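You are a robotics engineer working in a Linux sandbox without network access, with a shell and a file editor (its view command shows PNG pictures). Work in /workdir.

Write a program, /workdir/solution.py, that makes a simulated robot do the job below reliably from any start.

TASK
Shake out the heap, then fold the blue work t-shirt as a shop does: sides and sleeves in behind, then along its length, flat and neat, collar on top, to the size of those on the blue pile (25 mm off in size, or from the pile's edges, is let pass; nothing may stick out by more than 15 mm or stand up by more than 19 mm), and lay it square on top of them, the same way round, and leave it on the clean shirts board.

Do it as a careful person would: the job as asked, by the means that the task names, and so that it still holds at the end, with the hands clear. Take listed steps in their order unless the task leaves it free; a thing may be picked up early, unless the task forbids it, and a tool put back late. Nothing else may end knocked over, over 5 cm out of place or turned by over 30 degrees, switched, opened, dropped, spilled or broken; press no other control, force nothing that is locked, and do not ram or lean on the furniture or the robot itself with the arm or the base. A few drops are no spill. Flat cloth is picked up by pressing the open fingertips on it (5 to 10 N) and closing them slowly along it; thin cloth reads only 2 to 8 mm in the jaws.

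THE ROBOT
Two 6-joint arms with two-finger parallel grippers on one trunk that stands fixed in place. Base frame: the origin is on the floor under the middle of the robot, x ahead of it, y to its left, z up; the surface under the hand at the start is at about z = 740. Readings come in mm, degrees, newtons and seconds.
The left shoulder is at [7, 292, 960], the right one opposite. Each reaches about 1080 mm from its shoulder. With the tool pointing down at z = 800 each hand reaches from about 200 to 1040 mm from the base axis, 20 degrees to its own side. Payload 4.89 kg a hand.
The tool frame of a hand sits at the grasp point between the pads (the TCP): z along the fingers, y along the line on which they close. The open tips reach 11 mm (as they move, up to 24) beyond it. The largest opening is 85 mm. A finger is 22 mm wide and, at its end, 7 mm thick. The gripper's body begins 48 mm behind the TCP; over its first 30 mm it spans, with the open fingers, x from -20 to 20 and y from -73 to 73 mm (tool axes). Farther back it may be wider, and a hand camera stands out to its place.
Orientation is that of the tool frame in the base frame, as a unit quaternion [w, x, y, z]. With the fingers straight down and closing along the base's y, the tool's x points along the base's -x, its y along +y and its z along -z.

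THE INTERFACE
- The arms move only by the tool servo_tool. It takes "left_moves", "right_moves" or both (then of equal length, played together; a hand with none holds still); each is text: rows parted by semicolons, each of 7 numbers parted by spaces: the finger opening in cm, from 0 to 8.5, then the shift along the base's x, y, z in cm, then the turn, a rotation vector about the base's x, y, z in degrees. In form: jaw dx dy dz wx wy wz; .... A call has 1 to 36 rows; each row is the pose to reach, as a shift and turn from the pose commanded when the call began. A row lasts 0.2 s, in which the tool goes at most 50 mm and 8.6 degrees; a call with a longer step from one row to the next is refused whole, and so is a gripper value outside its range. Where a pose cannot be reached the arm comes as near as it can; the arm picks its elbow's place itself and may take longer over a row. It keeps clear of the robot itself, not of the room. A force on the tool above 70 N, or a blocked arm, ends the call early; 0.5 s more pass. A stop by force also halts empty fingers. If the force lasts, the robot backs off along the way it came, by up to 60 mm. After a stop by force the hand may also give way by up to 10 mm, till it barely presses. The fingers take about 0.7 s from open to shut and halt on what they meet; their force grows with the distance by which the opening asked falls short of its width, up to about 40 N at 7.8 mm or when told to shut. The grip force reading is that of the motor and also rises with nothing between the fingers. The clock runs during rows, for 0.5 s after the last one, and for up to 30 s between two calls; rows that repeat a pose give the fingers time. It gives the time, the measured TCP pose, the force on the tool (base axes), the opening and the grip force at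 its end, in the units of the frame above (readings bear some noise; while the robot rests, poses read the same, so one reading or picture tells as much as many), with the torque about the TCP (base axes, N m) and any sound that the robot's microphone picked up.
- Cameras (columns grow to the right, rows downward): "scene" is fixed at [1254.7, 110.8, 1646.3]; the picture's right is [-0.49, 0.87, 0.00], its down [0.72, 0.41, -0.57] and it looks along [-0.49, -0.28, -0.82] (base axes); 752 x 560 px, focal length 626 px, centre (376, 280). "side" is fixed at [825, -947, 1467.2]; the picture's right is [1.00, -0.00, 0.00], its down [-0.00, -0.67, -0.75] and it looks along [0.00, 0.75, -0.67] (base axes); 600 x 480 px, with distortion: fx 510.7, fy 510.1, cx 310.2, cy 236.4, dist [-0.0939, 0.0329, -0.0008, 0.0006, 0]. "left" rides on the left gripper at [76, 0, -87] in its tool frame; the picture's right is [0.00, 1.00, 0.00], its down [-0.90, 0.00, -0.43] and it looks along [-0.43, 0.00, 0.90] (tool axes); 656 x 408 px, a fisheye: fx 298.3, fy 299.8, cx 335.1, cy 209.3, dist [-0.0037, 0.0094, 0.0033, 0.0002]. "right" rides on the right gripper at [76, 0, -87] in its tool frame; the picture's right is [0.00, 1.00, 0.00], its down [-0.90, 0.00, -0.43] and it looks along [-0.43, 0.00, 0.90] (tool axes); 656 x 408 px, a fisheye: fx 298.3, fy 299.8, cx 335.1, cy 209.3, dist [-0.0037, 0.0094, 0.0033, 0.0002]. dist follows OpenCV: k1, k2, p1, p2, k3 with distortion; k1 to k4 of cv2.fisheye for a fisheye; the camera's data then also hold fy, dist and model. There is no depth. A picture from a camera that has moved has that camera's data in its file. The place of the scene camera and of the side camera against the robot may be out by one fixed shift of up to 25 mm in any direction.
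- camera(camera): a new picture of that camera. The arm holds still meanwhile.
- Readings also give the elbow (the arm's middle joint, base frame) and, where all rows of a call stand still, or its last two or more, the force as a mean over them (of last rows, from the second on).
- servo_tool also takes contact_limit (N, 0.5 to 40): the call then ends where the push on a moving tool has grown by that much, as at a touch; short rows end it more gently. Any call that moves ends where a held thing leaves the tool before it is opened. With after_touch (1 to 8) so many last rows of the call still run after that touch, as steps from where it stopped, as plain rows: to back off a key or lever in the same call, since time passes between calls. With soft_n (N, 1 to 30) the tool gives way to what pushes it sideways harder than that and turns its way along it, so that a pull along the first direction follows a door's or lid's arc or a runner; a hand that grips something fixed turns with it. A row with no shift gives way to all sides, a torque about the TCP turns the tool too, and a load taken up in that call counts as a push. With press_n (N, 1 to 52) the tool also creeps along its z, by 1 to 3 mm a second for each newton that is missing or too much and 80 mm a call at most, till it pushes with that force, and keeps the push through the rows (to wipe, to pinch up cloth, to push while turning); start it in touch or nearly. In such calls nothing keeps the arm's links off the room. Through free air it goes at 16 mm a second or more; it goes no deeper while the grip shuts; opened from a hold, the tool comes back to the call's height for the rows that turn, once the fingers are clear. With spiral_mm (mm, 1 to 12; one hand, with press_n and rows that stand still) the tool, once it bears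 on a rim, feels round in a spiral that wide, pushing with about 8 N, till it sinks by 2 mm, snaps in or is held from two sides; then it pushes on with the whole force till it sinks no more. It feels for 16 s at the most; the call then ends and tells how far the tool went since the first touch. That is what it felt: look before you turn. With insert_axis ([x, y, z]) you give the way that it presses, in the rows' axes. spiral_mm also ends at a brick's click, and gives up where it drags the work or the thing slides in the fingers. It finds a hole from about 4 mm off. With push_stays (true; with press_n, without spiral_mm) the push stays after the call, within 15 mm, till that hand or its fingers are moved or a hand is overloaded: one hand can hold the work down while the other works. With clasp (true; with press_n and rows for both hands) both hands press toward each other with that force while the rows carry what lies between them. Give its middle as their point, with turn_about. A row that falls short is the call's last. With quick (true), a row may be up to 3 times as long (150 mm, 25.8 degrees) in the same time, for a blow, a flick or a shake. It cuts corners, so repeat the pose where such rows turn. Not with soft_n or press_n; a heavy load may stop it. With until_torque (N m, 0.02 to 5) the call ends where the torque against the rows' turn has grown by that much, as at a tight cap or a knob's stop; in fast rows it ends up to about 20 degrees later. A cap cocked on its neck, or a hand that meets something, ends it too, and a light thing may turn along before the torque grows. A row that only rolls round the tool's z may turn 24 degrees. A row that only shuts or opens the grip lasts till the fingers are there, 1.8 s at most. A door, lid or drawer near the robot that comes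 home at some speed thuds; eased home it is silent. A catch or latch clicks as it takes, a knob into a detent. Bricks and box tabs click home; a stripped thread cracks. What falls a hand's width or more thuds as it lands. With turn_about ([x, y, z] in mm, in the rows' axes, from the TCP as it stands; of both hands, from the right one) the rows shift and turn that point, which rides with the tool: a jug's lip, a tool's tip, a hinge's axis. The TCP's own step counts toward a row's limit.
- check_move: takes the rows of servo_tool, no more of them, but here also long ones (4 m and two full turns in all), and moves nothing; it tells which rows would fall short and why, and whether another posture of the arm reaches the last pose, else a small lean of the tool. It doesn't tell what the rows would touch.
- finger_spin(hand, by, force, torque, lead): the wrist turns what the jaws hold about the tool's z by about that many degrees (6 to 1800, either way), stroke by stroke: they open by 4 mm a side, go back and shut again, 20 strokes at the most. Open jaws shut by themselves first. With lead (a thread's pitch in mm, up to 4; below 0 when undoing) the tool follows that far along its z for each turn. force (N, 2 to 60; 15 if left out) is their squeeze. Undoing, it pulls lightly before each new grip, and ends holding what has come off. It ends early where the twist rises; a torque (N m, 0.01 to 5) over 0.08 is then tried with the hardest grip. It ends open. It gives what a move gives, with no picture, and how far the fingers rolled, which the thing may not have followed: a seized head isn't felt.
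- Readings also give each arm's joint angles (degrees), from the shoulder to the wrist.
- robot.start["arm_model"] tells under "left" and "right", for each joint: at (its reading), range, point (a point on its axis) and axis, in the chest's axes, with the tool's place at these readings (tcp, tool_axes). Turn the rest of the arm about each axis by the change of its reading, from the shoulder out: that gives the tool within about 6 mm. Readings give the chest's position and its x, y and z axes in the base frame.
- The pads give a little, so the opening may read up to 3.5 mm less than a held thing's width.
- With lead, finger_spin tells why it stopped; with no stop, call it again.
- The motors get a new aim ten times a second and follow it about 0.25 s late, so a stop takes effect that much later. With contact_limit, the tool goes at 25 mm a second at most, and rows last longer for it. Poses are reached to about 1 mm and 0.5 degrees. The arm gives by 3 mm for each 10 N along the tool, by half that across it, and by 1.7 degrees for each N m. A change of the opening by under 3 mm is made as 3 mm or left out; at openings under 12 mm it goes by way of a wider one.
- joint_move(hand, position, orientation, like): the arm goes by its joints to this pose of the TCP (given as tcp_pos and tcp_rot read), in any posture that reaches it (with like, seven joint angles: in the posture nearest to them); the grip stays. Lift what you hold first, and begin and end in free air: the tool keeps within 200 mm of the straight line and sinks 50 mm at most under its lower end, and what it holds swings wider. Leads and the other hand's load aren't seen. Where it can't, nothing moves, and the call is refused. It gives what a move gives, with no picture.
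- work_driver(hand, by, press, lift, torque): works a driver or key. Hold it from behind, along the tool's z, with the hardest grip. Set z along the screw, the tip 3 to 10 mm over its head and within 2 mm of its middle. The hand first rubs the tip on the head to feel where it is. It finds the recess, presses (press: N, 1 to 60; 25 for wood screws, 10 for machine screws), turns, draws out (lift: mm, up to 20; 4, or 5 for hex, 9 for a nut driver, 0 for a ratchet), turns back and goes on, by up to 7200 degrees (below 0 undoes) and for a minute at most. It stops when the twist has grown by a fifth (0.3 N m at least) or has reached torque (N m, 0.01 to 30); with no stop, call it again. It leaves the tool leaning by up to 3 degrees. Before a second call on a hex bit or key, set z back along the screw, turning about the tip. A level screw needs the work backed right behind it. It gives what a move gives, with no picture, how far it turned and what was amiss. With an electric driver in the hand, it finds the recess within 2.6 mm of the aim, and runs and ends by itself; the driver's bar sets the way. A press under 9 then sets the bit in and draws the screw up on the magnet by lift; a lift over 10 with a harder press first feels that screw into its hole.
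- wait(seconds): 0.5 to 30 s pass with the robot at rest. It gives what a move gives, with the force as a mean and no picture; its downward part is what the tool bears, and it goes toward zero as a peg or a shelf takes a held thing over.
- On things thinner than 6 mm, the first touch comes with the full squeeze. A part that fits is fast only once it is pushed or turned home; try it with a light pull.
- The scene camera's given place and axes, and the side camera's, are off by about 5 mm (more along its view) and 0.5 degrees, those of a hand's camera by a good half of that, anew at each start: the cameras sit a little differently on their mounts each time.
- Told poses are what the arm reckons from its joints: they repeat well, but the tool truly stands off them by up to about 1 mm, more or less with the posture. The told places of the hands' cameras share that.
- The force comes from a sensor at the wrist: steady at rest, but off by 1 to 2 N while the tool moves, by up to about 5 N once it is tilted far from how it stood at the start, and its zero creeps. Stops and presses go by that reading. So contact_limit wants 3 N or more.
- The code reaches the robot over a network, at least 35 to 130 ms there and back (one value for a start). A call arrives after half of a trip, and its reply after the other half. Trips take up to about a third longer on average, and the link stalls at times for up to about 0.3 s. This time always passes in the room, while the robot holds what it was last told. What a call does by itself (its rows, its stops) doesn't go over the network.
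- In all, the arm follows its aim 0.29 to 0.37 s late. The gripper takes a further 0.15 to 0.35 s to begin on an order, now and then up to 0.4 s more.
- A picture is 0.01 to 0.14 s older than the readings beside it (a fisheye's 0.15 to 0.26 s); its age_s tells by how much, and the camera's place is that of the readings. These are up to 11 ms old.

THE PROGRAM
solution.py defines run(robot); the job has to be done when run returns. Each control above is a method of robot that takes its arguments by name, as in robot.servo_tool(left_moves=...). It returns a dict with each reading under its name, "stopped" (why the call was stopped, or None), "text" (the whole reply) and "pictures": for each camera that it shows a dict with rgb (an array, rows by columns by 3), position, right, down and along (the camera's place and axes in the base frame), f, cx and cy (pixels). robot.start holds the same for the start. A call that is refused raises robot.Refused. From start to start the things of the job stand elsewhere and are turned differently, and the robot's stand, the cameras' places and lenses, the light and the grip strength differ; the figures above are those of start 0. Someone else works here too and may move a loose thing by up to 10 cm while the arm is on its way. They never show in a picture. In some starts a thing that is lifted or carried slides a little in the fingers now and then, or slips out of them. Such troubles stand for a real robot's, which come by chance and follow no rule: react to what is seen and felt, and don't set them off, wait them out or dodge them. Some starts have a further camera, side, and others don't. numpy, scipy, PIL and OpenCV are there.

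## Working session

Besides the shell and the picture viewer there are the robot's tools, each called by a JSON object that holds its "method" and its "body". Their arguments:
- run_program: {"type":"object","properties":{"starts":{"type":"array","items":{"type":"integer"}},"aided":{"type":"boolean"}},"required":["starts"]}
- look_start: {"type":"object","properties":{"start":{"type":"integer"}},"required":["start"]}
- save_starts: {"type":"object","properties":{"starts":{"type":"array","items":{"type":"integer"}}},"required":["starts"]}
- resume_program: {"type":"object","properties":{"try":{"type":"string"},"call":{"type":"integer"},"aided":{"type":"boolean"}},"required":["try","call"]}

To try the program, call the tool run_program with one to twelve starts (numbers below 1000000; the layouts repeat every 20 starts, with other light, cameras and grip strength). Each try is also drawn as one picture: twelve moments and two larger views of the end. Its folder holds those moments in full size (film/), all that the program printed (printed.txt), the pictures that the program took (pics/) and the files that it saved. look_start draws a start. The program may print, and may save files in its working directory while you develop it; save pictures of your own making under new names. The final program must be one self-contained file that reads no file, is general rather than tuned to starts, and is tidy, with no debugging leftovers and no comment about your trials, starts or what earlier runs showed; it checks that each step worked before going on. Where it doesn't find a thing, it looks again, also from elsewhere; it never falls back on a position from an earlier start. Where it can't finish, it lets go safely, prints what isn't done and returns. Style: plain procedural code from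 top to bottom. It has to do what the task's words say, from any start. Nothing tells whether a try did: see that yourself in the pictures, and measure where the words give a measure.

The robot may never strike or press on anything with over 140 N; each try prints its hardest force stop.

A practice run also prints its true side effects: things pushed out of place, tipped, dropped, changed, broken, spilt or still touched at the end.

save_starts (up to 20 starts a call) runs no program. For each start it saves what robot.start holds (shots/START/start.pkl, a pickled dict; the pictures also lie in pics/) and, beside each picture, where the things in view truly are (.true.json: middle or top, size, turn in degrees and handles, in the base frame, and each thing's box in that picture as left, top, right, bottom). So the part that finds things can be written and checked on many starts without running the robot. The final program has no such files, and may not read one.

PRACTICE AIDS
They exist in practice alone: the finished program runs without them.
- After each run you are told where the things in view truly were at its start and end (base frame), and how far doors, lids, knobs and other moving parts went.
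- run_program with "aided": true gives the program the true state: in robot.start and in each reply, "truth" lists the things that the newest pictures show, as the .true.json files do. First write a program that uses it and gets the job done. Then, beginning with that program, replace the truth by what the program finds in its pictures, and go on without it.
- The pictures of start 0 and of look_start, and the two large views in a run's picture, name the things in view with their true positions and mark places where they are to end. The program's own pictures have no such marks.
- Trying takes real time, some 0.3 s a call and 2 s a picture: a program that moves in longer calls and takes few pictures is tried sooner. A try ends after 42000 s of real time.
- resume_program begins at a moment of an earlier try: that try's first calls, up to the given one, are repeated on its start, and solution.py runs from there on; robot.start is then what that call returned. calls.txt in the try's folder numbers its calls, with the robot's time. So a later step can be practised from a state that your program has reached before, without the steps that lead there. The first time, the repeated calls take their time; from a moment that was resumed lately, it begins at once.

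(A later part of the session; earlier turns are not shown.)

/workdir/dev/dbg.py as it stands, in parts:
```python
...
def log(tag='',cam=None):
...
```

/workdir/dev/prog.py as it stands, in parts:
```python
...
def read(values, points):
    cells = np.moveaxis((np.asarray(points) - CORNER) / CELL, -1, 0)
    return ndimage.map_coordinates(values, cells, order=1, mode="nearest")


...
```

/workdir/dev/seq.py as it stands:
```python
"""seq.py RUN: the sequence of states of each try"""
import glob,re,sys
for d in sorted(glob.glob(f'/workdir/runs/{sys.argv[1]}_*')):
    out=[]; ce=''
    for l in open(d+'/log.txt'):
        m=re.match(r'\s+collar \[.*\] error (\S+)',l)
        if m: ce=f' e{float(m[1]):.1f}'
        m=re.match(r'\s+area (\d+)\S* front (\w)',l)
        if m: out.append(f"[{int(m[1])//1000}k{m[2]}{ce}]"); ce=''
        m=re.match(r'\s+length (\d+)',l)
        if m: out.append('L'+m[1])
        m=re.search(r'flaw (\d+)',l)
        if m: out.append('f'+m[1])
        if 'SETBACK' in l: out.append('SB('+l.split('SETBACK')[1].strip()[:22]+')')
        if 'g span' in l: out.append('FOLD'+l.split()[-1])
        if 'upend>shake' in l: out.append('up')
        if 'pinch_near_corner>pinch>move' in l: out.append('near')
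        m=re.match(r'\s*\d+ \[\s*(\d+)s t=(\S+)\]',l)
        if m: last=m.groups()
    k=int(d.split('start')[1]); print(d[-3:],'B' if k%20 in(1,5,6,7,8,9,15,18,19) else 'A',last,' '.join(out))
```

```bash
cd /workdir; python3 dev/seq.py 017 | cut -c1-520; python3 - <<'E'
import re,glob
for d in sorted(glob.glob('runs/017_*')):
    try: L=open(d+'/log.txt').read().split('\n')
    except Exception as e: print(d,e); continue
    out=[];last=None;pend=None
    for l in L:
        m=re.match(r' +T \S+ \S+ (\S+)',l)
        if m:
            last=m.group(1)[:3]
            if pend: out.append(f'{pend}:{last}'); pend=None
        m=re.match(r' +trial (\w) (\S+) (\S+)',l)
        if m:
            if not out: out.append('pre '+last)
            pend=f'{m.group(1)}({m.group(2)},{m.group(3)})'
        m=re.match(r' +stack heights \[(.*)\] rim (\S+)',l)
        if m: h=m.group(1).split(); out.append(f'| {last} est {h[1]}/{h[-1]} r{m.group(2)}')
        m=re.match(r' +pat (.*)',l)
        if m: out.append('pat'+m.group(1))
    print(d[-3:],*out)
E
tail -5 runs/017_start412/log.txt | cut -c1-250
```

```text
402 A ('10839', '370.8') [45kF] L421 L701 [237kT e1.4] [289kF e2.4] f12 [300kT e2.2] f5 FOLD613
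403 A ('15904', '566.2') [44kF] L426 L710 [231kT e1.3] [286kF e2.4] f19 [301kT e2.5] f5 FOLD614 SB(forced stack) [73kF] L666 L655 [119kF] near L724 [240kT e4.8] near L676 [234kT e1.0]
406 B ('15855', '578.9') [52kF] L391 L734 [223kF e1.1] up [274kT e1.9] f12 [286kF e2.0] f1 [301kT e2.2] f1 FOLD624 SB(forced stack) [78kT] L400 L632 [110kF] near L707 [238kT e4.5] near
409 B ('12782', '462.0') [52kF] L391 L710 SB(the right hand lost th) L711 [214kF e0.8] up [270kT e1.4] f17 [289kF e2.4] f6 [299kT e2.0] f0 FOLD623
410 A ('15842', '553.2') [46kF] L421 L708 [217kT e1.0] [274kF e2.0] f13 [300kT e1.7] f0 FOLD627 SB(forced stack) [82kF] L425 L734 [207kF e3.5] near L741 [222kT e1.5] [282kF e2.2] f10
412 A ('4158', '84.7') [44kF] L418 L709 [218kT e1.3]
413 A ('11500', '413.2') [45kF] L414 L704 [228kT e1.2] [283kF e1.9] f14 [298kT e1.8] f8 FOLD609
414 A ('11363', '377.3') [45kF] L423 L705 [225kT e1.3] [284kF e2.1] f11 [298kT e2.1] f1 FOLD625
416 A ('11216', '339.8') [45kF] L424 L702 [209kT e1.3] [283kF e1.9] f15 [297kT e2.0] f10 FOLD608
417 A ('11443', '386.1') [45kF] L427 L709 [218kT e0.8] [275kF e2.3] f14 [296kT e1.5] f1 FOLD626
418 B ('11963', '431.6') [53kF] L389 L726 [235kF e0.8] up [279kT e2.3] f6 [303kF e2.4] f1 [303kT e1.4] f2 FOLD620
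419 B ('15844', '610.0') [52kF] L390 L721 [223kF e0.9] up [268kT e3.6] near L733 [153kF] near L731 [244kF e0.8] up [279kT e1.2] f7 [300kF e2.7] f3 [301kT e1.3] f3 FOLD618 SB(forced stack) [78kF]
402 pre 830 a(-158,115):829 a(-113,115):827 a(-135,70):827 a(-68,115):826 b(-158,115):826 b(-113,115):826 | 826 est 71./85. r35.0 pat[ 30. 112.] | 823 est 71./81. r35.0
403 pre 828 c(-140,120):828 c(-140,92):828 c(-65,120):828 a(-135,60):828 d(-140,120):828 d(-140,92):828 | 828 est 63./81. r31.0 pat[-134. -110.] | 820 est 63./75. r31.0
406 pre 827 c(-140,120):825 c(-140,92):822 c(-65,120):822 a(-135,60):820 d(-140,120):821 d(-140,92):820 | 820 est 71./79. r37.0
409 pre 822 c(-140,120):821 c(-140,92):821 c(-65,120):820 a(-135,60):820 d(-140,120):820 d(-140,92):820 | 820 est 71./79. r33.0
410 pre 826 b(-158,115):821 b(-113,115):821 b(-135,70):821 b(-68,115):821 c(-140,120):821 | 821 est 73./83. r41.0
412
413 pre 830 b(-158,115):825 b(-113,115):825 b(-135,70):824 b(-68,115):824 c(-140,120):823 | 823 est 71./83. r35.0 pat[-130.   91.] | 822 est 71./83. r35.0 pat[-133. -101.] | 822 est 71./83. r35.0 pat[-130.   89.] | 822 est 71./83. r35.0
414 pre 829 a(-158,115):825 a(-113,115):824 a(-135,70):821 a(-68,115):821 b(-158,115):821 b(-113,115):822 | 822 est 69./81. r35.0
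416 pre 825 b(-158,115):824 b(-113,115):822 b(-135,70):822 b(-68,115):821 c(-140,120):821 | 821 est 73./83. r37.0
417 pre 826 a(-158,115):820 a(-113,115):820 a(-135,70):820 a(-68,115):820 b(-158,115):820 b(-113,115):820 | 820 est 71./81. r39.0
418 pre 827 c(-140,120):826 c(-140,92):826 c(-65,120):826 a(-135,60):825 d(-140,120):825 d(-140,92):825 | 825 est 71./85. r39.0 pat[-122.  -29.] | 824 est 69./85. r39.0 pat[109. 125.] | 822 est 69./79. r39.0
419 pre 828 b(-158,115):826 b(-113,115):826 b(-135,70):826 b(-68,115):826 c(-140,120):826 | 826 est 69./83. r35.0 pat[-136. -113.] | 820 est 69./79. r35.0
         P [[923,-447,781,-81],[914,-444,778,-79],[923,-447,744,-81],[930,-441,758,-82]]
      collar [696. 433. -39.] error 1.31
      area 218256.25 front True looks 1
 46 [ 3921s t=81.7] spread_further>pinch>move {'quick': True} l:[631,241,3,-39,0,0] F[-0.3,0.1,0.4] w35.9 g0 r:[1064,-90,30,91,36,12] F[0.6,0.7,-2.6] w3.7 g37
 47 [ 4158s t=84.7] spread_further>pinch>work_jaws {'press_n': 7} l:[632,242,3,-39,0,0] F[0.4,0.2,6.9] w11.5 g1 r:[1064,-90,30,91,36,12] F[0.3,1.1,-2.7] w3.7 g37
```

```bash
cd /workdir; python3 dev/fin2.py 017 | grep top
```

```text
402 top 823.0 823.0 corners [[148, 137], [-170, 132], [-175, -146], [164, -141]] own [[100, 118, 800], [120, -56, 797], [54, 7, 794], [85, -60, 803], [178, -18, 790]]
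403 top 820.0 1378.0 corners [[154, 154], [-186, 141], [-168, -139], [162, -124]] own [[100, 74, 795], [106, -62, 797], [49, 43, 794], [66, -53, 802], [175, 8, 790]]
406 top 820.0 1696.0 corners [[147, 133], [-183, 130], [-175, -139], [154, -135]] own [[116, 56, 795], [123, -39, 799], [34, 52, 797], [53, -69, 811], [162, -14, 790]]
409 top 820.0 820.0 corners [[155, 115], [-185, 126], [-179, -135], [154, -138]] own [[113, 45, 794], [114, -48, 799], [38, 42, 796], [57, -79, 813], [164, -30, 790]]
410 top 821.0 785.0 corners [[140, 141], [-188, 135], [-186, -135], [153, -128]] own [[103, 39, 795], [103, -41, 798], [42, 51, 798], [58, -50, 803], [159, -19, 790]]
413 top 822.0 822.0 corners [[161, 160], [-170, 135], [-154, -142], [170, -137]] own [[121, 65, 794], [136, -56, 800], [73, 35, 793], [78, -49, 804], [193, 16, 782]]
414 top 822.0 822.0 corners [[150, 145], [-187, 135], [-170, -134], [166, -125]] own [[99, 42, 796], [115, -36, 797], [42, 72, 798], [69, -59, 812], [171, -1, 790]]
416 top 821.0 821.0 corners [[174, 132], [-178, 121], [-163, -155], [196, -119]] own [[108, 54, 794], [103, -75, 798], [59, 42, 798], [84, -65, 805], [191, -11, 782]]
417 top 820.0 820.0 corners [[149, 127], [-183, 132], [-176, -145], [152, -154]] own [[109, 56, 794], [118, -21, 798], [38, 23, 793], [57, -67, 804], [161, -32, 790]]
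418 top 822.0 821.0 corners [[144, 132], [-184, 130], [-178, -134], [146, -136]] own [[132, 50, 793], [125, -32, 798], [39, 46, 798], [50, -75, 807], [158, -10, 790]]
419 top 820.0 877.0 corners [[148, 145], [-178, 145], [-177, -136], [161, -127]] own [[96, 59, 794], [95, -44, 797], [48, 33, 793], [64, -56, 802], [173, -12, 790]]
```

View /workdir/v/a.png

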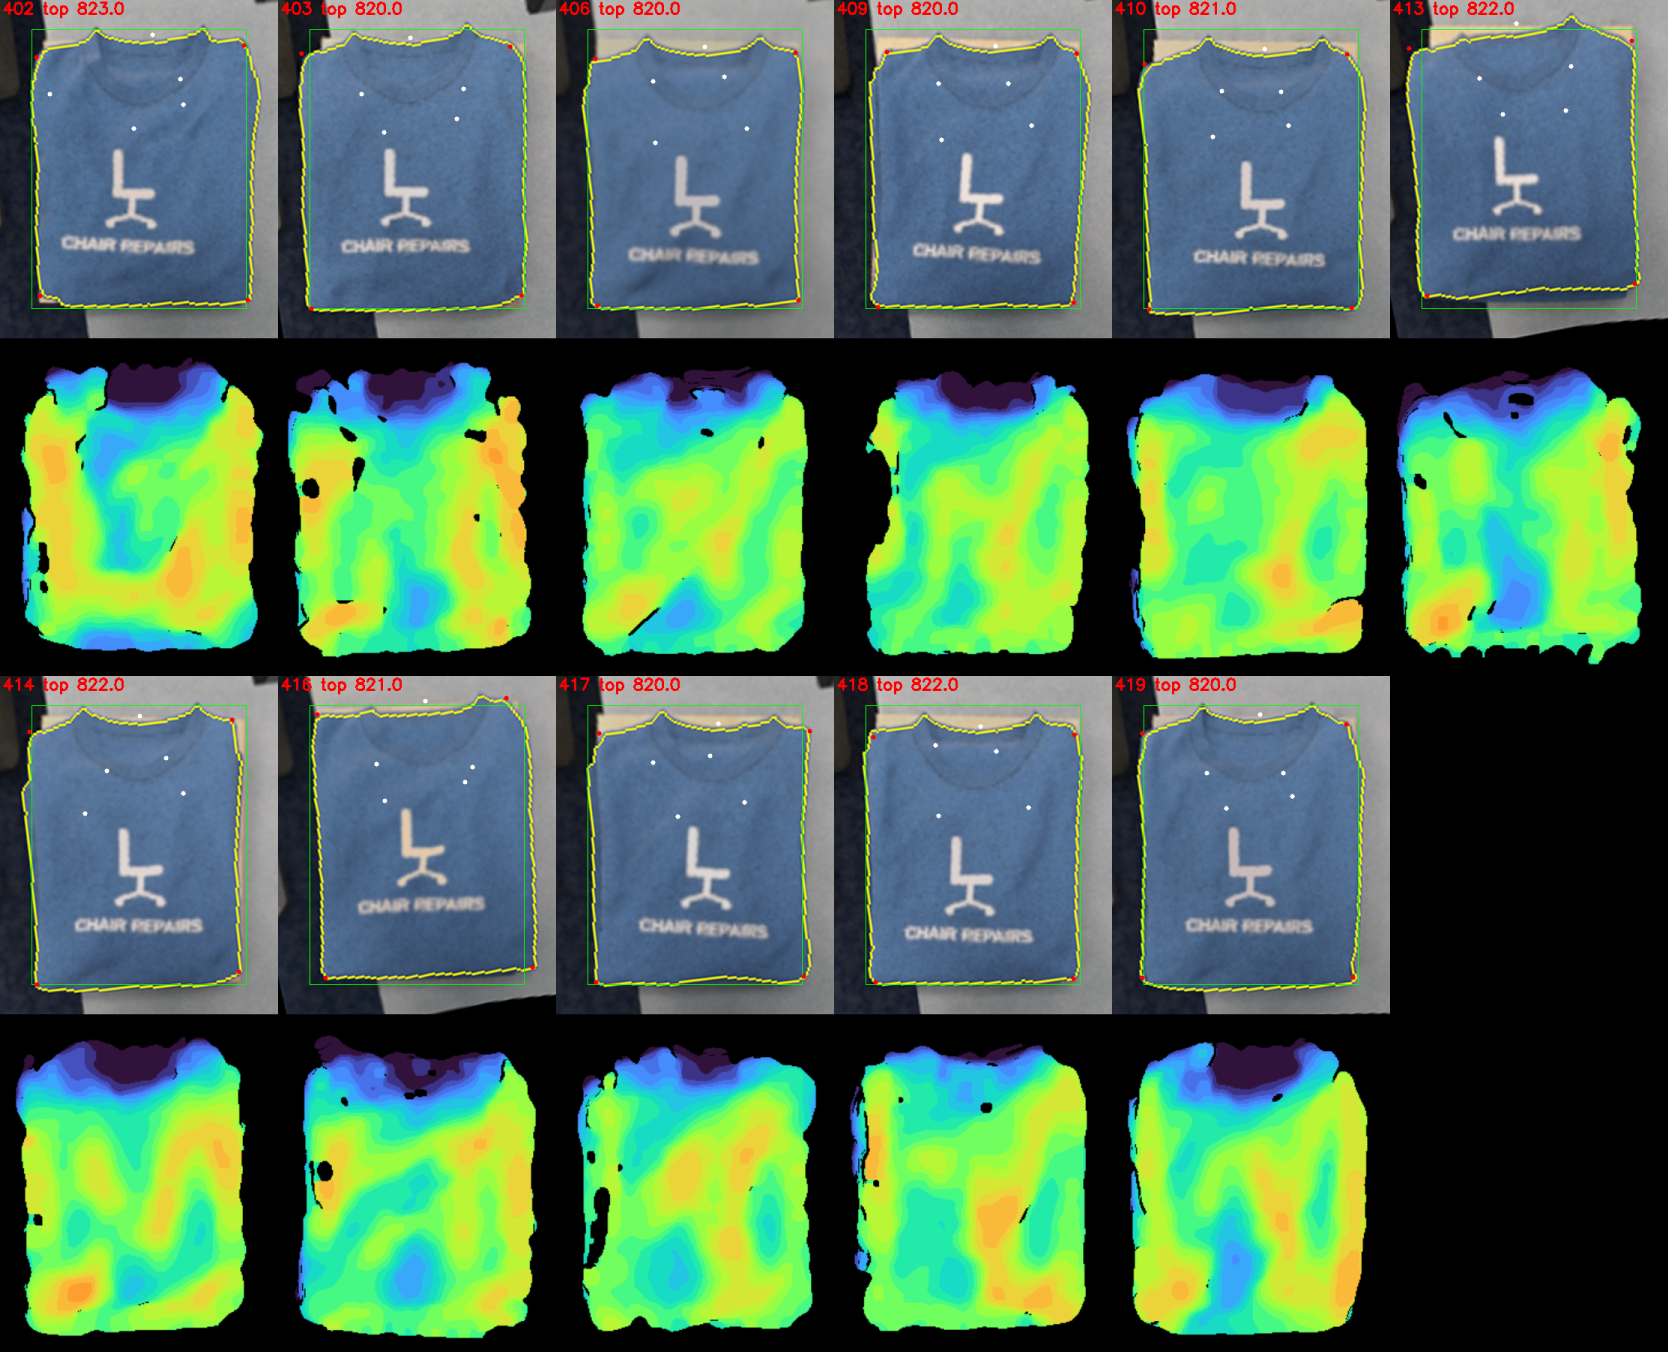

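```bash
cd /workdir; for s in 413 416 410 414; do echo == $s; awk '/strip near/{f=1} f' runs/017_start$s/log.txt | grep -E "^ +P |^ +pile|shift|clasp gap|trial|nudge_board>move|fold_onto_pile>" | cut -c1-175 | awk 'NR<=34'; done
```

```text
== 413
         P [[887,-447,781,-99],[880,-442,778,-98],[895,-454,758,-100],[887,-447,744,-99]]
      pile 35 [ 878.4 -439.9] -7.4 373 284 [ 809.0813 -429.749 ]
      shift [ 878. -440.   -7.] [ 810. -267.   50.] 0 96 {'left': 22.28125, 'right': 0.0}
 91 [ 7629s t=173.2] bring_board>shift_board>move {'quick': True} l:[814,-254,76,-98,7,-33] F[0.4,-1.2,0.9] w0.0 g16 r:[769,-604,74,83,2,12] F[-0.3,0.0,1.1] w0.0 g16
 92 [ 7640s t=176.9] bring_board>shift_board {'contact_limit': 8} l:[814,-253,6,-98,7,-33] F[-0.4,-0.6,4.8] w0.0 g15 r:[769,-604,3,83,2,12] F[0.5,-0.2,0.2] w0.0 g16
 93 [ 7658s t=179.6] bring_board>shift_board>clasp {'press_n': 13, 'clasp': True} l:[813,-274,7,-98,8,-32] F[-0.3,9.2,6.8] w0.0 g15 r:[770,-585,2,82,1,11] F[-1.1,-12.0,-1.1] w
      clasp gap -8.0
 94 [ 7695s t=184.4] bring_board>shift_board {'turn_about': [108.76050828292534, 149.46653628817307, 0.0]} l:[640,-231,8,-40,31,-11] F[-4.2,10.7,9.1] w0.0 g15 r:[876,-435,3,14
 95 [ 7704s t=186.3] bring_board>shift_board>move  l:[624,-220,174,-40,31,-12] F[0.7,-2.2,-1.1] w0.0 g15 r:[891,-445,172,140,-9,8] F[0.3,0.1,1.0] w0.0 g16
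         P [[821,-258,781,-43],[813,-261,778,-41],[822,-260,758,-44],[821,-258,744,-43]]
      pile 35 [ 811.8 -259.2] 48.8 373 286 [ 759.10016 -314.19016]
      shift [ 812. -259.   49.] [ 798. -236.   60.] 0 61 {'left': 0.0, 'right': 2.515625}
 98 [ 7724s t=192.6] bring_board>shift_board>move {'quick': True} l:[644,-183,74,-41,9,-7] F[0.4,-0.6,0.5] w0.0 g16 r:[909,-416,74,139,-7,10] F[0.3,0.2,0.3] w0.0 g16
 99 [ 7736s t=196.1] bring_board>shift_board {'contact_limit': 8} l:[644,-183,2,-41,9,-7] F[0.8,-0.4,0.1] w0.0 g16 r:[911,-416,3,139,-7,10] F[0.3,0.0,0.6] w0.0 g16
100 [ 7752s t=198.9] bring_board>shift_board>clasp {'press_n': 13, 'clasp': True} l:[656,-194,2,-41,9,-7] F[-8.8,7.7,3.3] w0.0 g10 r:[899,-406,4,139,-6,9] F[11.0,-6.2,0.2] w0.
      clasp gap 0.2
101 [ 7769s t=201.2] bring_board>shift_board {'turn_about': [-89.35617255284501, 150.4447505267475, 0.0]} l:[634,-201,2,-30,10,-5] F[-9.2,7.9,2.8] w0.0 g10 r:[911,-363,4,150,-
102 [ 7777s t=203.2] bring_board>shift_board>move  l:[618,-191,172,-30,11,-6] F[-0.1,-0.7,-0.3] w0.0 g17 r:[927,-371,172,150,-4,9] F[0.7,0.0,0.7] w0.0 g16
         P [[806,-229,781,-32],[798,-234,778,-31],[804,-228,758,-34],[806,-229,744,-32]]
      pile 35 [ 796.9 -232.9] 59.1 373 287 [ 753.53094 -294.61102]
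      shift [ 797. -233.   59.] [ 688. -187.   81.] 1 39 {'left': 16.7109375, 'right': 0.0}
105 [ 7797s t=209.2] bring_board>shift_board>move {'quick': True} l:[882,-16,76,-121,-7,-27] F[0.1,-0.2,1.0] w0.0 g17 r:[653,-397,74,59,6,10] F[0.2,-0.2,-0.2] w0.0 g16
106 [ 7808s t=212.9] bring_board>shift_board {'contact_limit': 8} l:[882,-16,5,-121,-7,-27] F[-1.2,-0.4,4.9] w0.0 g16 r:[654,-396,3,59,6,10] F[-0.3,-0.3,0.1] w0.0 g16
107 [ 7819s t=215.6] bring_board>shift_board>clasp {'press_n': 13, 'clasp': True} l:[873,-32,6,-121,-6,-27] F[5.1,7.1,7.2] w0.0 g16 r:[663,-381,2,59,6,10] F[-7.3,-10.8,1.1] w0
      clasp gap -4.9
108 [ 7838s t=218.2] bring_board>shift_board {'turn_about': [135.91153273829332, 152.0401136620713, 0.0]} l:[685,26,8,-98,5,-28] F[5.9,6.2,7.8] w0.0 g17 r:[622,-373,2,81,2,11]
109 [ 7846s t=220.1] bring_board>shift_board>move  l:[686,45,174,-98,4,-28] F[-0.1,-1.1,1.2] w0.0 g16 r:[619,-393,173,81,2,12] F[-0.4,-0.3,0.5] w0.0 g17
         P [[699,-178,781,-11],[694,-186,778,-9],[704,-171,758,-12],[699,-178,744,-11]]
      pile 35 [ 692.9 -184.6] 80.8 373 289 [ 676.6477 -257.429 ]
112 [ 7859s t=225.0] nudge_board>move {'quick': True} l:[610,400,440,0,20,0] F[0.7,-1.4,0.1] w84.8 g0 r:[659,-397,66,81,2,12] F[0.0,-0.4,0.4] w0.0 g12
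113 [ 7887s t=227.1] nudge_board>move  l:[610,400,440,0,20,0] F[0.9,-1.7,-0.4] w84.8 g0 r:[665,-357,2,80,2,12] F[-0.2,-3.3,0.2] w0.0 g12
114 [ 7897s t=229.1] nudge_board>move  l:[610,400,440,0,20,0] F[0.1,-1.8,-0.8] w84.8 g0 r:[663,-367,173,81,2,12] F[0.0,0.0,0.1] w0.0 g12
         P [[703,-154,781,-11],[698,-162,778,-9],[708,-147,758,-12],[703,-154,744,-11]]
      pile 35 [ 697.4 -160.2] 80.9 373 289 [ 680.959   -234.16336]
== 416
         P [[865,-338,781,-101],[858,-332,778,-100],[872,-343,758,-102],[865,-338,744,-101]]
      pile 37 [ 860.2 -333.1] -9.6 373 284 [ 786.8125  -318.59375]
      shift [ 860. -333.  -10.] [ 803. -236.   60.] 0 61 {'left': 10.2421875, 'right': 4.3125}
 91 [ 8284s t=182.5] bring_board>shift_board>move {'quick': True} l:[836,-150,78,-100,2,-22] F[0.2,-0.6,0.7] w0.0 g28 r:[778,-498,76,80,6,11] F[-0.2,0.8,0.8] w0.0 g27
 92 [ 8297s t=186.2] bring_board>shift_board {'contact_limit': 8} l:[838,-150,4,-100,2,-22] F[0.2,-0.4,2.1] w0.0 g29 r:[778,-498,3,80,6,11] F[-0.2,1.0,1.0] w0.0 g27
 93 [ 8311s t=188.8] bring_board>shift_board>clasp {'press_n': 13, 'clasp': True} l:[835,-165,4,-99,2,-21] F[1.2,12.5,3.2] w0.0 g27 r:[781,-483,4,80,6,10] F[-1.5,-11.9,0.9] w0
      clasp gap 0.5
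 94 [ 8346s t=193.7] bring_board>shift_board {'turn_about': [81.35342549446932, 154.4712502170292, 0.0]} l:[643,-197,4,-30,20,-6] F[-7.2,13.1,8.1] w0.0 g26 r:[920,-361,4,150,-
 95 [ 8357s t=196.4] bring_board>shift_board>move  l:[626,-190,172,-30,21,-6] F[0.9,0.6,-0.3] w0.0 g30 r:[935,-369,173,150,-2,10] F[-0.1,0.1,0.3] w0.0 g27
         P [[813,-227,781,-32],[805,-232,778,-31],[811,-226,758,-33],[813,-227,744,-32]]
      pile 37 [ 807.5 -233.4] 59.4 373 288 [ 765.1261  -295.21143]
      shift [ 807. -233.   59.] [ 697. -185.   82.] 1 44 {'left': 18.5078125, 'right': 0.0}
 98 [ 8383s t=203.4] bring_board>shift_board>move {'quick': True} l:[887,-13,77,-121,-7,-29] F[0.1,-0.8,0.3] w0.0 g28 r:[661,-395,76,59,6,10] F[-0.5,0.7,0.3] w0.0 g29
 99 [ 8398s t=207.0] bring_board>shift_board {'contact_limit': 8} l:[887,-13,5,-121,-7,-29] F[0.2,-1.4,2.3] w0.0 g29 r:[660,-395,4,59,6,10] F[-0.2,0.4,0.7] w0.0 g29
100 [ 8418s t=209.7] bring_board>shift_board>clasp {'press_n': 13, 'clasp': True} l:[876,-31,8,-121,-6,-29] F[5.2,8.4,6.0] w0.0 g29 r:[670,-378,3,59,5,10] F[-7.7,-11.9,1.3] w0
      clasp gap -7.6
101 [ 8441s t=212.1] bring_board>shift_board {'turn_about': [139.67548881656455, 149.03481278802997, 0.0]} l:[689,26,10,-98,5,-29] F[6.3,6.9,12.4] w0.0 g30 r:[628,-369,3,82,2,
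102 [ 8452s t=214.0] bring_board>shift_board>move  l:[689,45,175,-98,5,-29] F[0.1,-0.6,-0.5] w0.0 g29 r:[625,-388,173,82,2,12] F[-0.3,0.9,-0.8] w0.0 g29
         P [[706,-174,781,-11],[701,-181,778,-9],[711,-167,758,-12],[706,-174,744,-11]]
      pile 37 [ 703.1 -182.4] 81.0 373 289 [ 687.3283  -253.64807]
105 [ 8467s t=218.4] nudge_board>move {'quick': True} l:[615,400,440,0,20,0] F[0.9,1.0,0.0] w85.3 g0 r:[670,-394,67,81,2,12] F[-0.5,0.2,-0.1] w0.0 g26
106 [ 8496s t=220.5] nudge_board>move  l:[615,400,440,0,20,0] F[0.8,1.3,-0.1] w85.3 g0 r:[676,-354,3,81,2,12] F[-0.9,-2.1,0.8] w0.0 g26
107 [ 8533s t=222.4] nudge_board>move  l:[615,400,440,0,20,0] F[0.7,0.5,-0.1] w85.3 g0 r:[674,-365,172,81,2,12] F[0.0,0.5,0.1] w0.0 g26
         P [[710,-150,781,-11],[704,-158,778,-9],[715,-144,758,-12],[710,-150,744,-11]]
      pile 37 [ 706.9 -157.9] 81.0 373 289 [ 691.585   -231.69728]
110 [ 8577s t=227.6] fold_onto_pile>pinch>move {'quick': True} l:[893,330,4,-8,-8,1] F[-0.5,0.4,-0.6] w36.4 g0 r:[665,363,9,11,25,5] F[-0.3,0.0,4.6] w36.0 g1
111 [ 8798s t=231.3] fold_onto_pile>pinch>work_jaws {'press_n': 7} l:[893,331,3,-8,-8,2] F[-0.5,1.9,7.6] w13.3 g4 r:[667,364,9,11,26,5] F[1.1,0.8,7.9] w12.2 g2
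112 [ 9255s t=238.2] stack_shirt>fold_onto_pile>pinch  l:[892,330,4,-8,-8,1] F[-0.3,0.3,2.6] w3.6 g36 r:[666,364,10,11,26,5] F[0.6,2.0,3.5] w2.9 g16
113 [ 9486s t=244.3] stack_shirt>fold_onto_pile>move  l:[798,-351,78,-10,29,-31] F[0.9,1.4,1.1] w3.2 g36 r:[573,-311,77,9,2,14] F[-0.1,1.5,0.3] w2.9 g16
         P [[710,-150,781,-11],[699,-174,778,-13],[715,-144,758,-12],[710,-150,744,-11]]
116 [ 9592s t=246.6] stack_shirt>fold_onto_pile>let_go  l:[777,-329,110,-10,29,-31] F[1.7,0.0,0.1] w30.2 g0 r:[571,-322,121,9,2,14] F[-0.1,0.7,0.2] w29.9 g0
117 [ 9604s t=250.8] stack_shirt>fold_onto_pile>move {'quick': True} l:[615,400,440,0,20,0] F[0.9,0.6,-0.6] w85.3 g0 r:[571,-322,211,9,2,14] F[-0.3,0.4,0.3] w29.9 g0
      trial b -158 115
      trial b -113 115
== 410
         P [[920,-336,781,-85],[911,-332,778,-84],[928,-332,758,-87],[920,-336,744,-85]]
      pile 41 [ 911.2 -334. ] 6.5 370 283 [ 839.26215 -340.32968]
      shift [ 911. -334.    7.] [ 798. -236.   60.] 0 61 {'left': 8.0859375, 'right': 2.515625}
 91 [ 7845s t=175.5] bring_board>shift_board>move {'quick': True} l:[838,-165,81,-84,6,-18] F[2.0,-1.1,0.3] w0.0 g26 r:[878,-516,80,97,1,12] F[0.7,0.0,0.9] w0.0 g26
 92 [ 7855s t=179.3] bring_board>shift_board {'contact_limit': 8} l:[838,-164,4,-84,6,-19] F[1.9,-0.7,2.6] w0.0 g26 r:[878,-516,3,97,1,12] F[0.1,0.0,1.0] w0.0 g27
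 93 [ 7867s t=182.1] bring_board>shift_board>clasp {'press_n': 13, 'clasp': True} l:[841,-180,4,-84,6,-18] F[-3.6,13.6,4.9] w0.0 g24 r:[876,-500,3,96,1,11] F[3.5,-12.9,0.1] w0
      clasp gap -0.0
 94 [ 7893s t=186.2] bring_board>shift_board {'turn_about': [35.28457092538929, 170.75086545987716, 0.0]} l:[638,-198,4,-30,18,-5] F[-9.4,11.1,6.7] w0.0 g22 r:[914,-362,3,150,
 95 [ 7902s t=188.2] bring_board>shift_board>move  l:[622,-190,172,-30,19,-6] F[1.7,0.1,0.1] w0.0 g26 r:[928,-368,172,150,-3,9] F[0.1,0.4,-0.1] w0.0 g27
         P [[808,-227,781,-32],[800,-232,778,-31],[806,-226,758,-34],[808,-227,744,-32]]
      pile 41 [ 801.4 -232.8] 59.4 370 288 [ 759.0732  -295.46854]
      shift [ 801. -233.   59.] [ 705. -195.   83.] 1 63 {'left': 4.671875, 'right': 0.0}
 98 [ 7922s t=194.0] bring_board>shift_board>move {'quick': True} l:[865,-3,80,-121,-6,-15] F[1.6,-1.2,0.1] w0.0 g27 r:[638,-385,80,59,6,10] F[0.3,0.6,0.6] w0.0 g24
 99 [ 7934s t=197.8] bring_board>shift_board {'contact_limit': 8} l:[864,-3,4,-121,-6,-15] F[1.2,-1.1,1.5] w0.0 g26 r:[638,-385,3,59,6,10] F[0.5,0.2,0.5] w0.0 g25
100 [ 7949s t=200.6] bring_board>shift_board>clasp {'press_n': 13, 'clasp': True} l:[856,-15,4,-121,-6,-14] F[6.8,12.0,0.0] w0.0 g23 r:[646,-370,3,59,6,10] F[-8.4,-9.5,2.2] w0
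      clasp gap 0.2
101 [ 7980s t=203.4] bring_board>shift_board {'turn_about': [157.48770318158483, 141.30805731578218, 0.0]} l:[669,24,3,-96,1,-16] F[6.3,14.0,1.3] w0.0 g23 r:[621,-385,3,83,2,1
102 [ 7991s t=205.4] bring_board>shift_board>move  l:[670,41,173,-96,1,-16] F[1.9,-0.5,-0.2] w0.0 g26 r:[619,-402,172,83,2,12] F[0.0,-0.1,0.3] w0.0 g25
         P [[711,-190,781,-8],[706,-197,778,-7],[719,-182,758,-9],[711,-190,744,-8]]
      pile 41 [ 707.9 -197.9] 83.7 370 287 [ 694.4832 -270.5342]
105 [ 8008s t=210.2] nudge_board>move {'quick': True} l:[610,400,440,0,20,0] F[1.6,0.6,0.8] w84.8 g0 r:[685,-411,71,84,1,12] F[0.7,0.7,0.6] w0.0 g26
106 [ 8033s t=212.3] nudge_board>move  l:[610,400,440,0,20,0] F[1.4,0.9,0.4] w84.8 g0 r:[689,-371,3,84,1,12] F[-0.4,-3.7,1.0] w0.0 g26
107 [ 8042s t=214.3] nudge_board>move  l:[610,400,440,0,20,0] F[1.2,1.0,0.4] w84.8 g0 r:[687,-382,172,83,1,12] F[0.4,0.3,0.3] w0.0 g27
         P [[713,-166,781,-8],[708,-174,778,-7],[722,-159,758,-9],[713,-166,744,-8]]
      pile 41 [ 710.3 -175.3] 83.8 370 287 [ 697.305   -250.28133]
110 [ 8091s t=219.7] fold_onto_pile>pinch>move {'quick': True} l:[892,339,4,-6,-8,1] F[0.5,-0.3,0.5] w35.9 g0 r:[666,365,8,12,24,5] F[0.6,1.2,3.3] w36.3 g1
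111 [ 8328s t=223.4] fold_onto_pile>pinch>work_jaws {'press_n': 7} l:[892,339,4,-6,-8,1] F[1.5,0.2,6.6] w12.8 g2 r:[668,366,8,12,24,5] F[-0.2,1.6,8.6] w11.5 g3
112 [ 8828s t=230.4] stack_shirt>fold_onto_pile>pinch  l:[892,339,4,-6,-8,1] F[-0.2,0.2,2.6] w4.8 g5 r:[667,365,8,12,24,5] F[2.4,2.2,4.0] w4.8 g33
113 [ 9286s t=237.0] stack_shirt>fold_onto_pile>move  l:[813,-363,81,-7,38,-39] F[5.0,-0.2,0.2] w2.1 g32 r:[589,-335,80,12,2,14] F[1.0,0.7,0.8] w4.4 g33
116 [ 9396s t=239.1] stack_shirt>fold_onto_pile>let_go  l:[788,-337,107,-7,38,-39] F[5.7,-0.7,0.2] w30.0 g0 r:[587,-345,123,12,2,14] F[0.1,0.5,0.6] w30.4 g0
117 [ 9403s t=243.0] stack_shirt>fold_onto_pile>move {'quick': True} l:[610,400,440,0,20,0] F[0.9,1.1,0.2] w85.3 g0 r:[588,-345,213,12,2,14] F[1.1,0.2,0.3] w30.4 g0
      trial b -158 115
      trial b -113 115
      trial b -135 70
== 414
         P [[877,-425,781,-105],[870,-419,778,-103],[883,-426,758,-106],[877,-425,744,-105]]
      pile 35 [ 870.7 -419.3] -13.1 370 284 [ 798.1443  -401.62424]
      shift [ 871. -419.  -13.] [ 807. -263.   49.] 0 96 {'left': 22.8203125, 'right': 0.0}
 91 [ 8139s t=185.0] bring_board>shift_board>move {'quick': True} l:[825,-227,76,-103,4,-33] F[-0.6,1.0,-0.5] w0.0 g37 r:[745,-572,74,77,3,12] F[1.0,-0.9,0.4] w0.0 g36
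 92 [ 8153s t=188.6] bring_board>shift_board {'contact_limit': 8} l:[825,-227,6,-103,4,-33] F[-1.8,1.6,2.4] w0.0 g36 r:[745,-572,2,77,3,12] F[0.2,-1.0,0.3] w0.0 g36
 93 [ 8168s t=191.3] bring_board>shift_board>clasp {'press_n': 13, 'clasp': True} l:[822,-246,6,-103,4,-33] F[0.3,8.0,3.5] w0.0 g36 r:[749,-553,2,77,3,11] F[-0.4,-9.8,0.4] w0.
      clasp gap -6.5
 94 [ 8210s t=196.1] bring_board>shift_board {'turn_about': [122.94945659126961, 138.64505250195037, 0.0]} l:[635,-225,8,-41,32,-12] F[-1.0,6.6,7.2] w0.0 g36 r:[870,-433,2,139
 95 [ 8220s t=198.0] bring_board>shift_board>move  l:[619,-212,174,-41,31,-12] F[0.3,0.7,-0.5] w0.0 g36 r:[885,-445,172,139,-9,8] F[0.4,-1.2,-0.4] w0.0 g36
         P [[817,-256,781,-44],[808,-260,778,-43],[818,-259,758,-45],[817,-256,744,-44]]
      pile 35 [ 808.4 -260.3] 47.3 370 288 [ 753.4228  -314.85928]
      shift [ 808. -260.   47.] [ 796. -236.   60.] 0 61 {'left': 0.0, 'right': 1.4375}
 98 [ 8247s t=205.2] bring_board>shift_board>move {'quick': True} l:[643,-180,74,-43,9,-8] F[-0.5,0.0,-0.6] w0.0 g36 r:[902,-419,74,137,-8,9] F[0.3,-0.9,0.4] w0.0 g34
 99 [ 8266s t=209.7] bring_board>shift_board {'contact_limit': 8} l:[641,-180,2,-42,9,-8] F[-0.1,0.6,-0.2] w0.0 g36 r:[902,-420,3,137,-8,9] F[0.9,-0.6,0.7] w0.0 g35
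100 [ 8281s t=212.4] bring_board>shift_board>clasp {'press_n': 13, 'clasp': True} l:[654,-192,3,-43,9,-8] F[-9.9,8.9,3.3] w0.0 g35 r:[890,-410,3,137,-7,9] F[11.0,-8.0,-0.6] w0
      clasp gap -0.3
101 [ 8299s t=214.7] bring_board>shift_board {'turn_about': [-84.95940339853871, 152.9969195207189, 0.0]} l:[630,-202,1,-30,10,-6] F[-8.7,6.9,0.8] w0.0 g35 r:[909,-363,3,150,-
102 [ 8309s t=216.7] bring_board>shift_board>move  l:[614,-192,172,-30,11,-6] F[-0.3,0.3,-0.3] w0.0 g36 r:[924,-372,173,150,-4,7] F[0.1,-0.1,-0.5] w0.0 g35
         P [[803,-229,781,-32],[795,-234,778,-30],[801,-228,758,-33],[803,-229,744,-32]]
      pile 35 [ 796.1 -235.5] 59.6 370 288 [ 753.34235 -298.8667 ]
      shift [ 796. -235.   60.] [ 702. -195.   83.] 1 63 {'left': 2.6953125, 'right': 0.0}
105 [ 8330s t=222.5] bring_board>shift_board>move {'quick': True} l:[858,-6,74,-120,-6,-13] F[0.2,0.3,0.1] w0.0 g32 r:[634,-388,74,60,6,11] F[1.2,-0.8,0.3] w0.0 g34
106 [ 8344s t=226.1] bring_board>shift_board {'contact_limit': 8} l:[859,-6,3,-120,-6,-13] F[-0.5,0.5,0.0] w0.0 g33 r:[633,-388,3,60,6,11] F[0.4,-0.7,0.1] w0.0 g34
107 [ 8360s t=228.9] bring_board>shift_board>clasp {'press_n': 13, 'clasp': True} l:[851,-19,3,-120,-6,-13] F[6.9,10.8,-0.7] w0.0 g35 r:[642,-373,3,60,6,10] F[-7.2,-11.8,1.3] 
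      clasp gap -1.0
108 [ 8415s t=231.5] bring_board>shift_board {'turn_about': [156.17825181811247, 141.72648266632402, 0.0]} l:[667,24,3,-96,0,-14] F[3.1,13.0,0.8] w0.0 g35 r:[619,-384,3,83,1,1
109 [ 8442s t=233.5] bring_board>shift_board>move  l:[668,41,173,-97,0,-15] F[-0.7,0.8,-0.4] w0.0 g33 r:[616,-402,173,83,1,12] F[0.3,-0.8,0.7] w0.0 g35
         P [[708,-189,781,-8],[703,-196,778,-7],[717,-181,758,-9],[708,-189,744,-8]]
      pile 35 [ 703.7 -197.3] 83.7 370 288 [ 690.6493  -271.07764]
112 [ 8459s t=238.3] nudge_board>move {'quick': True} l:[608,400,440,0,20,0] F[0.2,0.4,-0.5] w85.2 g0 r:[680,-411,65,84,1,12] F[1.0,-1.4,0.6] w0.0 g36
113 [ 8485s t=240.4] nudge_board>move  l:[608,400,440,0,20,0] F[0.1,0.5,-0.8] w85.2 g0 r:[684,-370,2,83,2,12] F[0.0,-4.8,0.7] w0.0 g36
114 [ 8494s t=242.4] nudge_board>move  l:[608,399,440,0,20,0] F[0.1,0.2,-0.7] w85.2 g0 r:[683,-381,173,84,1,12] F[0.9,-1.1,0.1] w0.0 g37
         P [[711,-166,781,-8],[706,-174,778,-7],[719,-158,758,-9],[711,-166,744,-8]]
      pile 35 [ 706.2 -175.1] 83.7 370 288 [ 693.8836  -250.62978]
```

```bash
cd /workdir; python3 - <<'E'
import re,glob
rows=[]
for d in sorted(glob.glob('runs/01[567]_*')):
    pr=pt=0
    for l in open(d+'/log.txt'):
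        m=re.match(r' *(\d+) \[ *(\d+)s t=([\d.]+)\] (\S+)',l)
        if m:
            r,t=int(m.group(2)),float(m.group(3)); rows.append((r-pr,round(t-pt,1),d[5:],m.group(1),m.group(4))); pr,pt=r,t
rows.sort(reverse=True)
for r in rows[:28]: print(r)
E
```

```text
(686, 8.1, '017_start417', '48', 'fold_lengthwise>spread_further>pinch')
(686, 8.0, '017_start402', '48', 'fold_lengthwise>spread_further>pinch')
(676, 8.6, '017_start419', '48', 'fold_lengthwise>spread_further>pinch')
(668, 8.5, '017_start414', '48', 'fold_lengthwise>spread_further>pinch')
(543, 6.9, '017_start416', '48', 'fold_lengthwise>spread_further>pinch')
(541, 7.0, '017_start418', '48', 'fold_lengthwise>spread_further>pinch')
(500, 7.0, '017_start410', '112', 'stack_shirt>fold_onto_pile>pinch')
(499, 7.9, '017_start417', '118', 'fold_onto_pile>pinch>work_jaws')
(494, 5.5, '016_start283', '70', 'shake_out>lay_down>move')
(486, 6.9, '017_start416', '59', 'fold_lengthwise>spread_further>pinch')
(461, 8.4, '017_start413', '118', 'fold_onto_pile>pinch>work_jaws')
(458, 7.8, '017_start416', '70', 'fold_sides>take_fold_line>pinch')
(458, 6.6, '017_start410', '113', 'stack_shirt>fold_onto_pile>move')
(457, 7.0, '017_start418', '73', 'fold_lengthwise>spread_further>pinch')
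(457, 7.0, '017_start410', '59', 'fold_lengthwise>spread_further>pinch')
(457, 6.9, '017_start416', '112', 'stack_shirt>fold_onto_pile>pinch')
(446, 7.5, '017_start417', '119', 'stack_shirt>fold_onto_pile>pinch')
(444, 7.4, '017_start403', '59', 'fold_lengthwise>spread_further>pinch')
(444, 6.9, '017_start414', '119', 'stack_shirt>fold_onto_pile>pinch')
(443, 7.0, '017_start413', '119', 'stack_shirt>fold_onto_pile>pinch')
(443, 4.4, '017_start409', '17', 'spread_further>grab_heap>work_jaws')
(436, 6.9, '017_start413', '59', 'fold_lengthwise>spread_further>pinch')
(436, 5.5, '017_start417', '52', 'spread_further>lay_down>move')
(435, 7.0, '017_start418', '62', 'fold_lengthwise>spread_further>pinch')
(430, 7.0, '017_start402', '59', 'fold_lengthwise>spread_further>pinch')
(420, 6.9, '017_start417', '59', 'fold_lengthwise>spread_further>pinch')
(420, 5.5, '016_start295', '55', 'spread_further>lay_down>move')
(414, 6.9, '017_start414', '70', 'fold_sides>take_fold_line>pinch')
```

```bash
cd /workdir; python3 - <<'E'
import re,glob,collections,numpy as np
for run in ('013','014','015','016','017'):
    G=collections.defaultdict(list)
    for d in sorted(glob.glob(f'runs/{run}_*')):
        pr=pt=0
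        try: f=open(d+'/log.txt')
        except: continue
        for l in f:
            m=re.match(r' *(\d+) \[ *(\d+)s t=([\d.]+)\] (\S+)',l)
            if m:
                r,t=int(m.group(2)),float(m.group(3)); k='>'.join(m.group(4).split('>')[-2:]); 
                if k.endswith('>pinch'): k='pinch'
                G[k].append((r-pr,t-pt)); pr,pt=r,t
    print(run)
    for k,v in sorted(G.items(),key=lambda kv:-max(x[0] for x in kv[1]))[:7]:
        v=np.array(v); print('   ',k,len(v),'real med/max',np.median(v[:,0]),v[:,0].max(),'sim min/med/max',v[:,1].min().round(1),np.median(v[:,1]).round(1),v[:,1].max().round(1),'sum real/start',round(v[:,0].sum()/12))
E
grep -E "^ *(4[5-9]|5[0-2]) " runs/017_start417/log.txt | cut -c1-330; grep -E "^ *(4[6-9]) " runs/017_start417/calls.txt | cut -c1-500;  grep -E "^ *(4[6-9]) " runs/016_start282/log.txt | cut -c1-330; grep -E "^ *(4[6-9]) " runs/016_start282/calls.txt | cut -c1-500; head -c 600 runs/017_start417/calls.txt
```

```text
013
    take_lowest>work_jaws 33 real med/max 254.0 557.0 sim min/med/max 2.5 3.9 6.8 sum real/start 614
    put_down>move 27 real med/max 8.0 516.0 sim min/med/max 1.1 2.4 5.1 sum real/start 193
    pinch>work_jaws 37 real med/max 240.0 505.0 sim min/med/max 3.1 7.7 9.5 sum real/start 739
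    hand_over>move 11 real med/max 333.0 478.0 sim min/med/max 2.7 2.9 3.8 sum real/start 293
    lay_diagonal>move 32 real med/max 199.0 377.0 sim min/med/max 2.5 4.0 5.1 sum real/start 523
    grab_heap>work_jaws 24 real med/max 207.0 314.0 sim min/med/max 2.2 3.0 6.6 sum real/start 296
    fold_onto_pile>move 16 real med/max 81.0 303.0 sim min/med/max 1.1 2.8 6.8 sum real/start 128
014
    pinch>work_jaws 54 real med/max 389.5 663.0 sim min/med/max 2.9 8.2 13.8 sum real/start 1694
    lay_down>move 80 real med/max 149.5 564.0 sim min/med/max 0.9 4.5 6.4 sum real/start 1072
    fold_onto_pile>move 20 real med/max 95.0 350.0 sim min/med/max 3.9 5.2 6.7 sum real/start 227
    fold_sides>move 22 real med/max 200.5 325.0 sim min/med/max 4.7 5.5 6.9 sum real/start 385
    grab_heap>work_jaws 22 real med/max 143.0 284.0 sim min/med/max 2.3 3.3 6.5 sum real/start 253
    upend>move 7 real med/max 139.0 264.0 sim min/med/max 3.8 4.1 4.3 sum real/start 93
    put_down>move 74 real med/max 6.0 245.0 sim min/med/max 1.5 2.9 6.1 sum real/start 190
015
    pinch 53 real med/max 289.0 408.0 sim min/med/max 2.7 6.9 7.9 sum real/start 1164
    fold_sides>move 22 real med/max 211.0 357.0 sim min/med/max 4.5 5.4 7.2 sum real/start 395
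    pinch>work_jaws 54 real med/max 128.5 342.0 sim min/med/max 2.2 3.0 7.9 sum real/start 610
    fold_onto_pile>move 30 real med/max 105.5 306.0 sim min/med/max 1.6 4.0 6.9 sum real/start 306
    lay_down>move 86 real med/max 144.5 268.0 sim min/med/max 2.9 5.1 5.8 sum real/start 1128
    grab_heap>work_jaws 14 real med/max 145.5 245.0 sim min/med/max 2.4 3.4 6.5 sum real/start 162
    take_lowest>work_jaws 32 real med/max 123.0 241.0 sim min/med/max 2.8 4.5 6.8 sum real/start 349
016
    lay_down>move 125 real med/max 134.0 494.0 sim min/med/max 2.8 4.4 6.4 sum real/start 1603
    take_lowest>work_jaws 42 real med/max 150.5 379.0 sim min/med/max 2.8 4.5 6.8 sum real/start 540
    pinch 74 real med/max 270.0 375.0 sim min/med/max 2.9 7.0 8.5 sum real/start 1489
    pinch>work_jaws 74 real med/max 108.0 352.0 sim min/med/max 2.2 3.3 9.9 sum real/start 703
    grab_heap>work_jaws 14 real med/max 177.0 350.0 sim min/med/max 2.3 3.6 6.6 sum real/start 219
    shake>shake 114 real med/max 78.0 277.0 sim min/med/max 2.3 2.6 4.1 sum real/start 806
    fold_onto_pile>move 24 real med/max 63.0 268.0 sim min/med/max 3.9 5.2 6.7 sum real/start 217
017
    pinch 66 real med/max 300.5 686.0 sim min/med/max 2.9 6.9 8.6 sum real/start 1745
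    pinch>work_jaws 67 real med/max 165.0 499.0 sim min/med/max 2.1 3.2 8.4 sum real/start 932
    fold_onto_pile>move 22 real med/max 93.5 458.0 sim min/med/max 3.9 5.5 6.7 sum real/start 284
    grab_heap>work_jaws 20 real med/max 302.5 443.0 sim min/med/max 2.3 3.0 6.5 sum real/start 378
    lay_down>move 102 real med/max 188.5 436.0 sim min/med/max 2.9 4.5 6.4 sum real/start 1761
    take_lowest>work_jaws 42 real med/max 164.5 391.0 sim min/med/max 2.6 4.0 6.8 sum real/start 660
    fold_sides>move 22 real med/max 245.5 361.0 sim min/med/max 4.5 5.7 7.3 sum real/start 441
 45 photo left
 46 [ 3526s t=79.3] spread_further>pinch>move {'quick': True} l:[611,299,2,-43,0,0] F[0.0,-0.6,0.3] w36.0 g0 r:[1054,-90,30,90,33,11] F[-1.3,0.7,-0.1] w4.1 g20
 47 [ 3752s t=82.4] spread_further>pinch>work_jaws {'press_n': 7} l:[612,299,2,-43,0,0] F[1.3,-0.3,6.9] w13.2 g2 r:[1054,-90,30,90,33,11] F[-1.4,0.9,-0.5] w4.1 g20
 48 [ 4438s t=90.5] fold_lengthwise>spread_further>pinch  l:[612,299,2,-43,0,0] F[-0.4,-0.2,1.2] w4.3 g4 r:[1054,-90,30,90,33,11] F[-1.1,0.8,-0.5] w4.1 g20
 49 [ 4729s t=94.1] spread_further>lay_down>move {'quick': True} l:[587,490,590,-90,0,0] F[-0.4,-0.7,-0.6] w4.3 g3 r:[587,-90,590,90,2,1] F[-0.4,0.4,-0.5] w4.1 g20
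 50 [ 4880s t=96.4] lay_down>shake>shake {'quick': True} l:[587,490,589,-90,0,0] F[-0.7,-0.5,-0.9] w4.3 g3 r:[588,-90,590,90,2,1] F[-0.4,0.6,-0.7] w4.1 g19
 51 photo scene
 52 [ 5316s t=101.9] spread_further>lay_down>move  l:[1013,490,32,-90,10,1] F[-0.3,0.1,0.4] w4.3 g4 r:[1054,-90,30,90,33,11] F[-1.3,1.3,0.2] w4.1 g20
46 79.3 s servo_tool
47 82.4 s servo_tool
48 90.5 s wait
49 94.1 s servo_tool
 46 [ 2869s t=82.1] spread_further>pinch>move {'quick': True} l:[616,257,3,-39,0,0] F[0.5,0.6,0.4] w36.0 g0 r:[1059,-90,30,90,34,12] F[2.3,-0.2,-0.7] w2.8 g30
 47 [ 3027s t=84.8] spread_further>pinch>work_jaws {'press_n': 7} l:[616,258,3,-39,0,0] F[0.9,2.0,7.2] w12.9 g2 r:[1059,-90,30,90,34,12] F[2.4,-0.2,-0.9] w2.8 g31
 48 [ 3387s t=91.7] fold_lengthwise>spread_further>pinch  l:[616,258,3,-39,0,0] F[0.6,-0.1,1.1] w5.2 g5 r:[1059,-90,30,90,34,12] F[2.1,-0.2,-0.9] w2.8 g30
 49 [ 3541s t=95.4] spread_further>lay_down>move {'quick': True} l:[591,490,590,-90,0,0] F[0.0,-0.7,-0.3] w4.9 g4 r:[592,-90,590,90,3,1] F[0.9,1.0,-0.9] w2.8 g31
46 82.1 s servo_tool
47 84.8 s servo_tool
48 91.7 s servo_tool
49 95.4 s servo_tool
1 2.3 s servo_tool
2 2.5 s camera
3 5.1 s servo_tool
4 5.2 s camera
5 7.6 s servo_tool
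6 7.7 s camera
7 9.2 s servo_tool
8 9.3 s camera
9 10.9 s servo_tool
10 11.0 s camera
11 12.7 s servo_tool
12 12.8 s camera
13 16.1 s servo_tool
14 16.2 s camera
15 16.3 s camera
16 18.7 s servo_tool
17 21.6 s servo_tool
18 23.3 s servo_tool
19 25.7 s servo_tool
20 28.7 s servo_tool
21 30.4 s servo_tool
22 30.5 s camera
23 32.6 s servo_tool
24 32.7 s camera
25 34.7 s servo_tool
26 34.8 s camera
27 38.3 s servo_tool
28 41.2 s servo_tool
29 43.5 s servo_tool
30 46.0 s servo_tool
31 49.2 s servo_tool
32 51.3 s 
```

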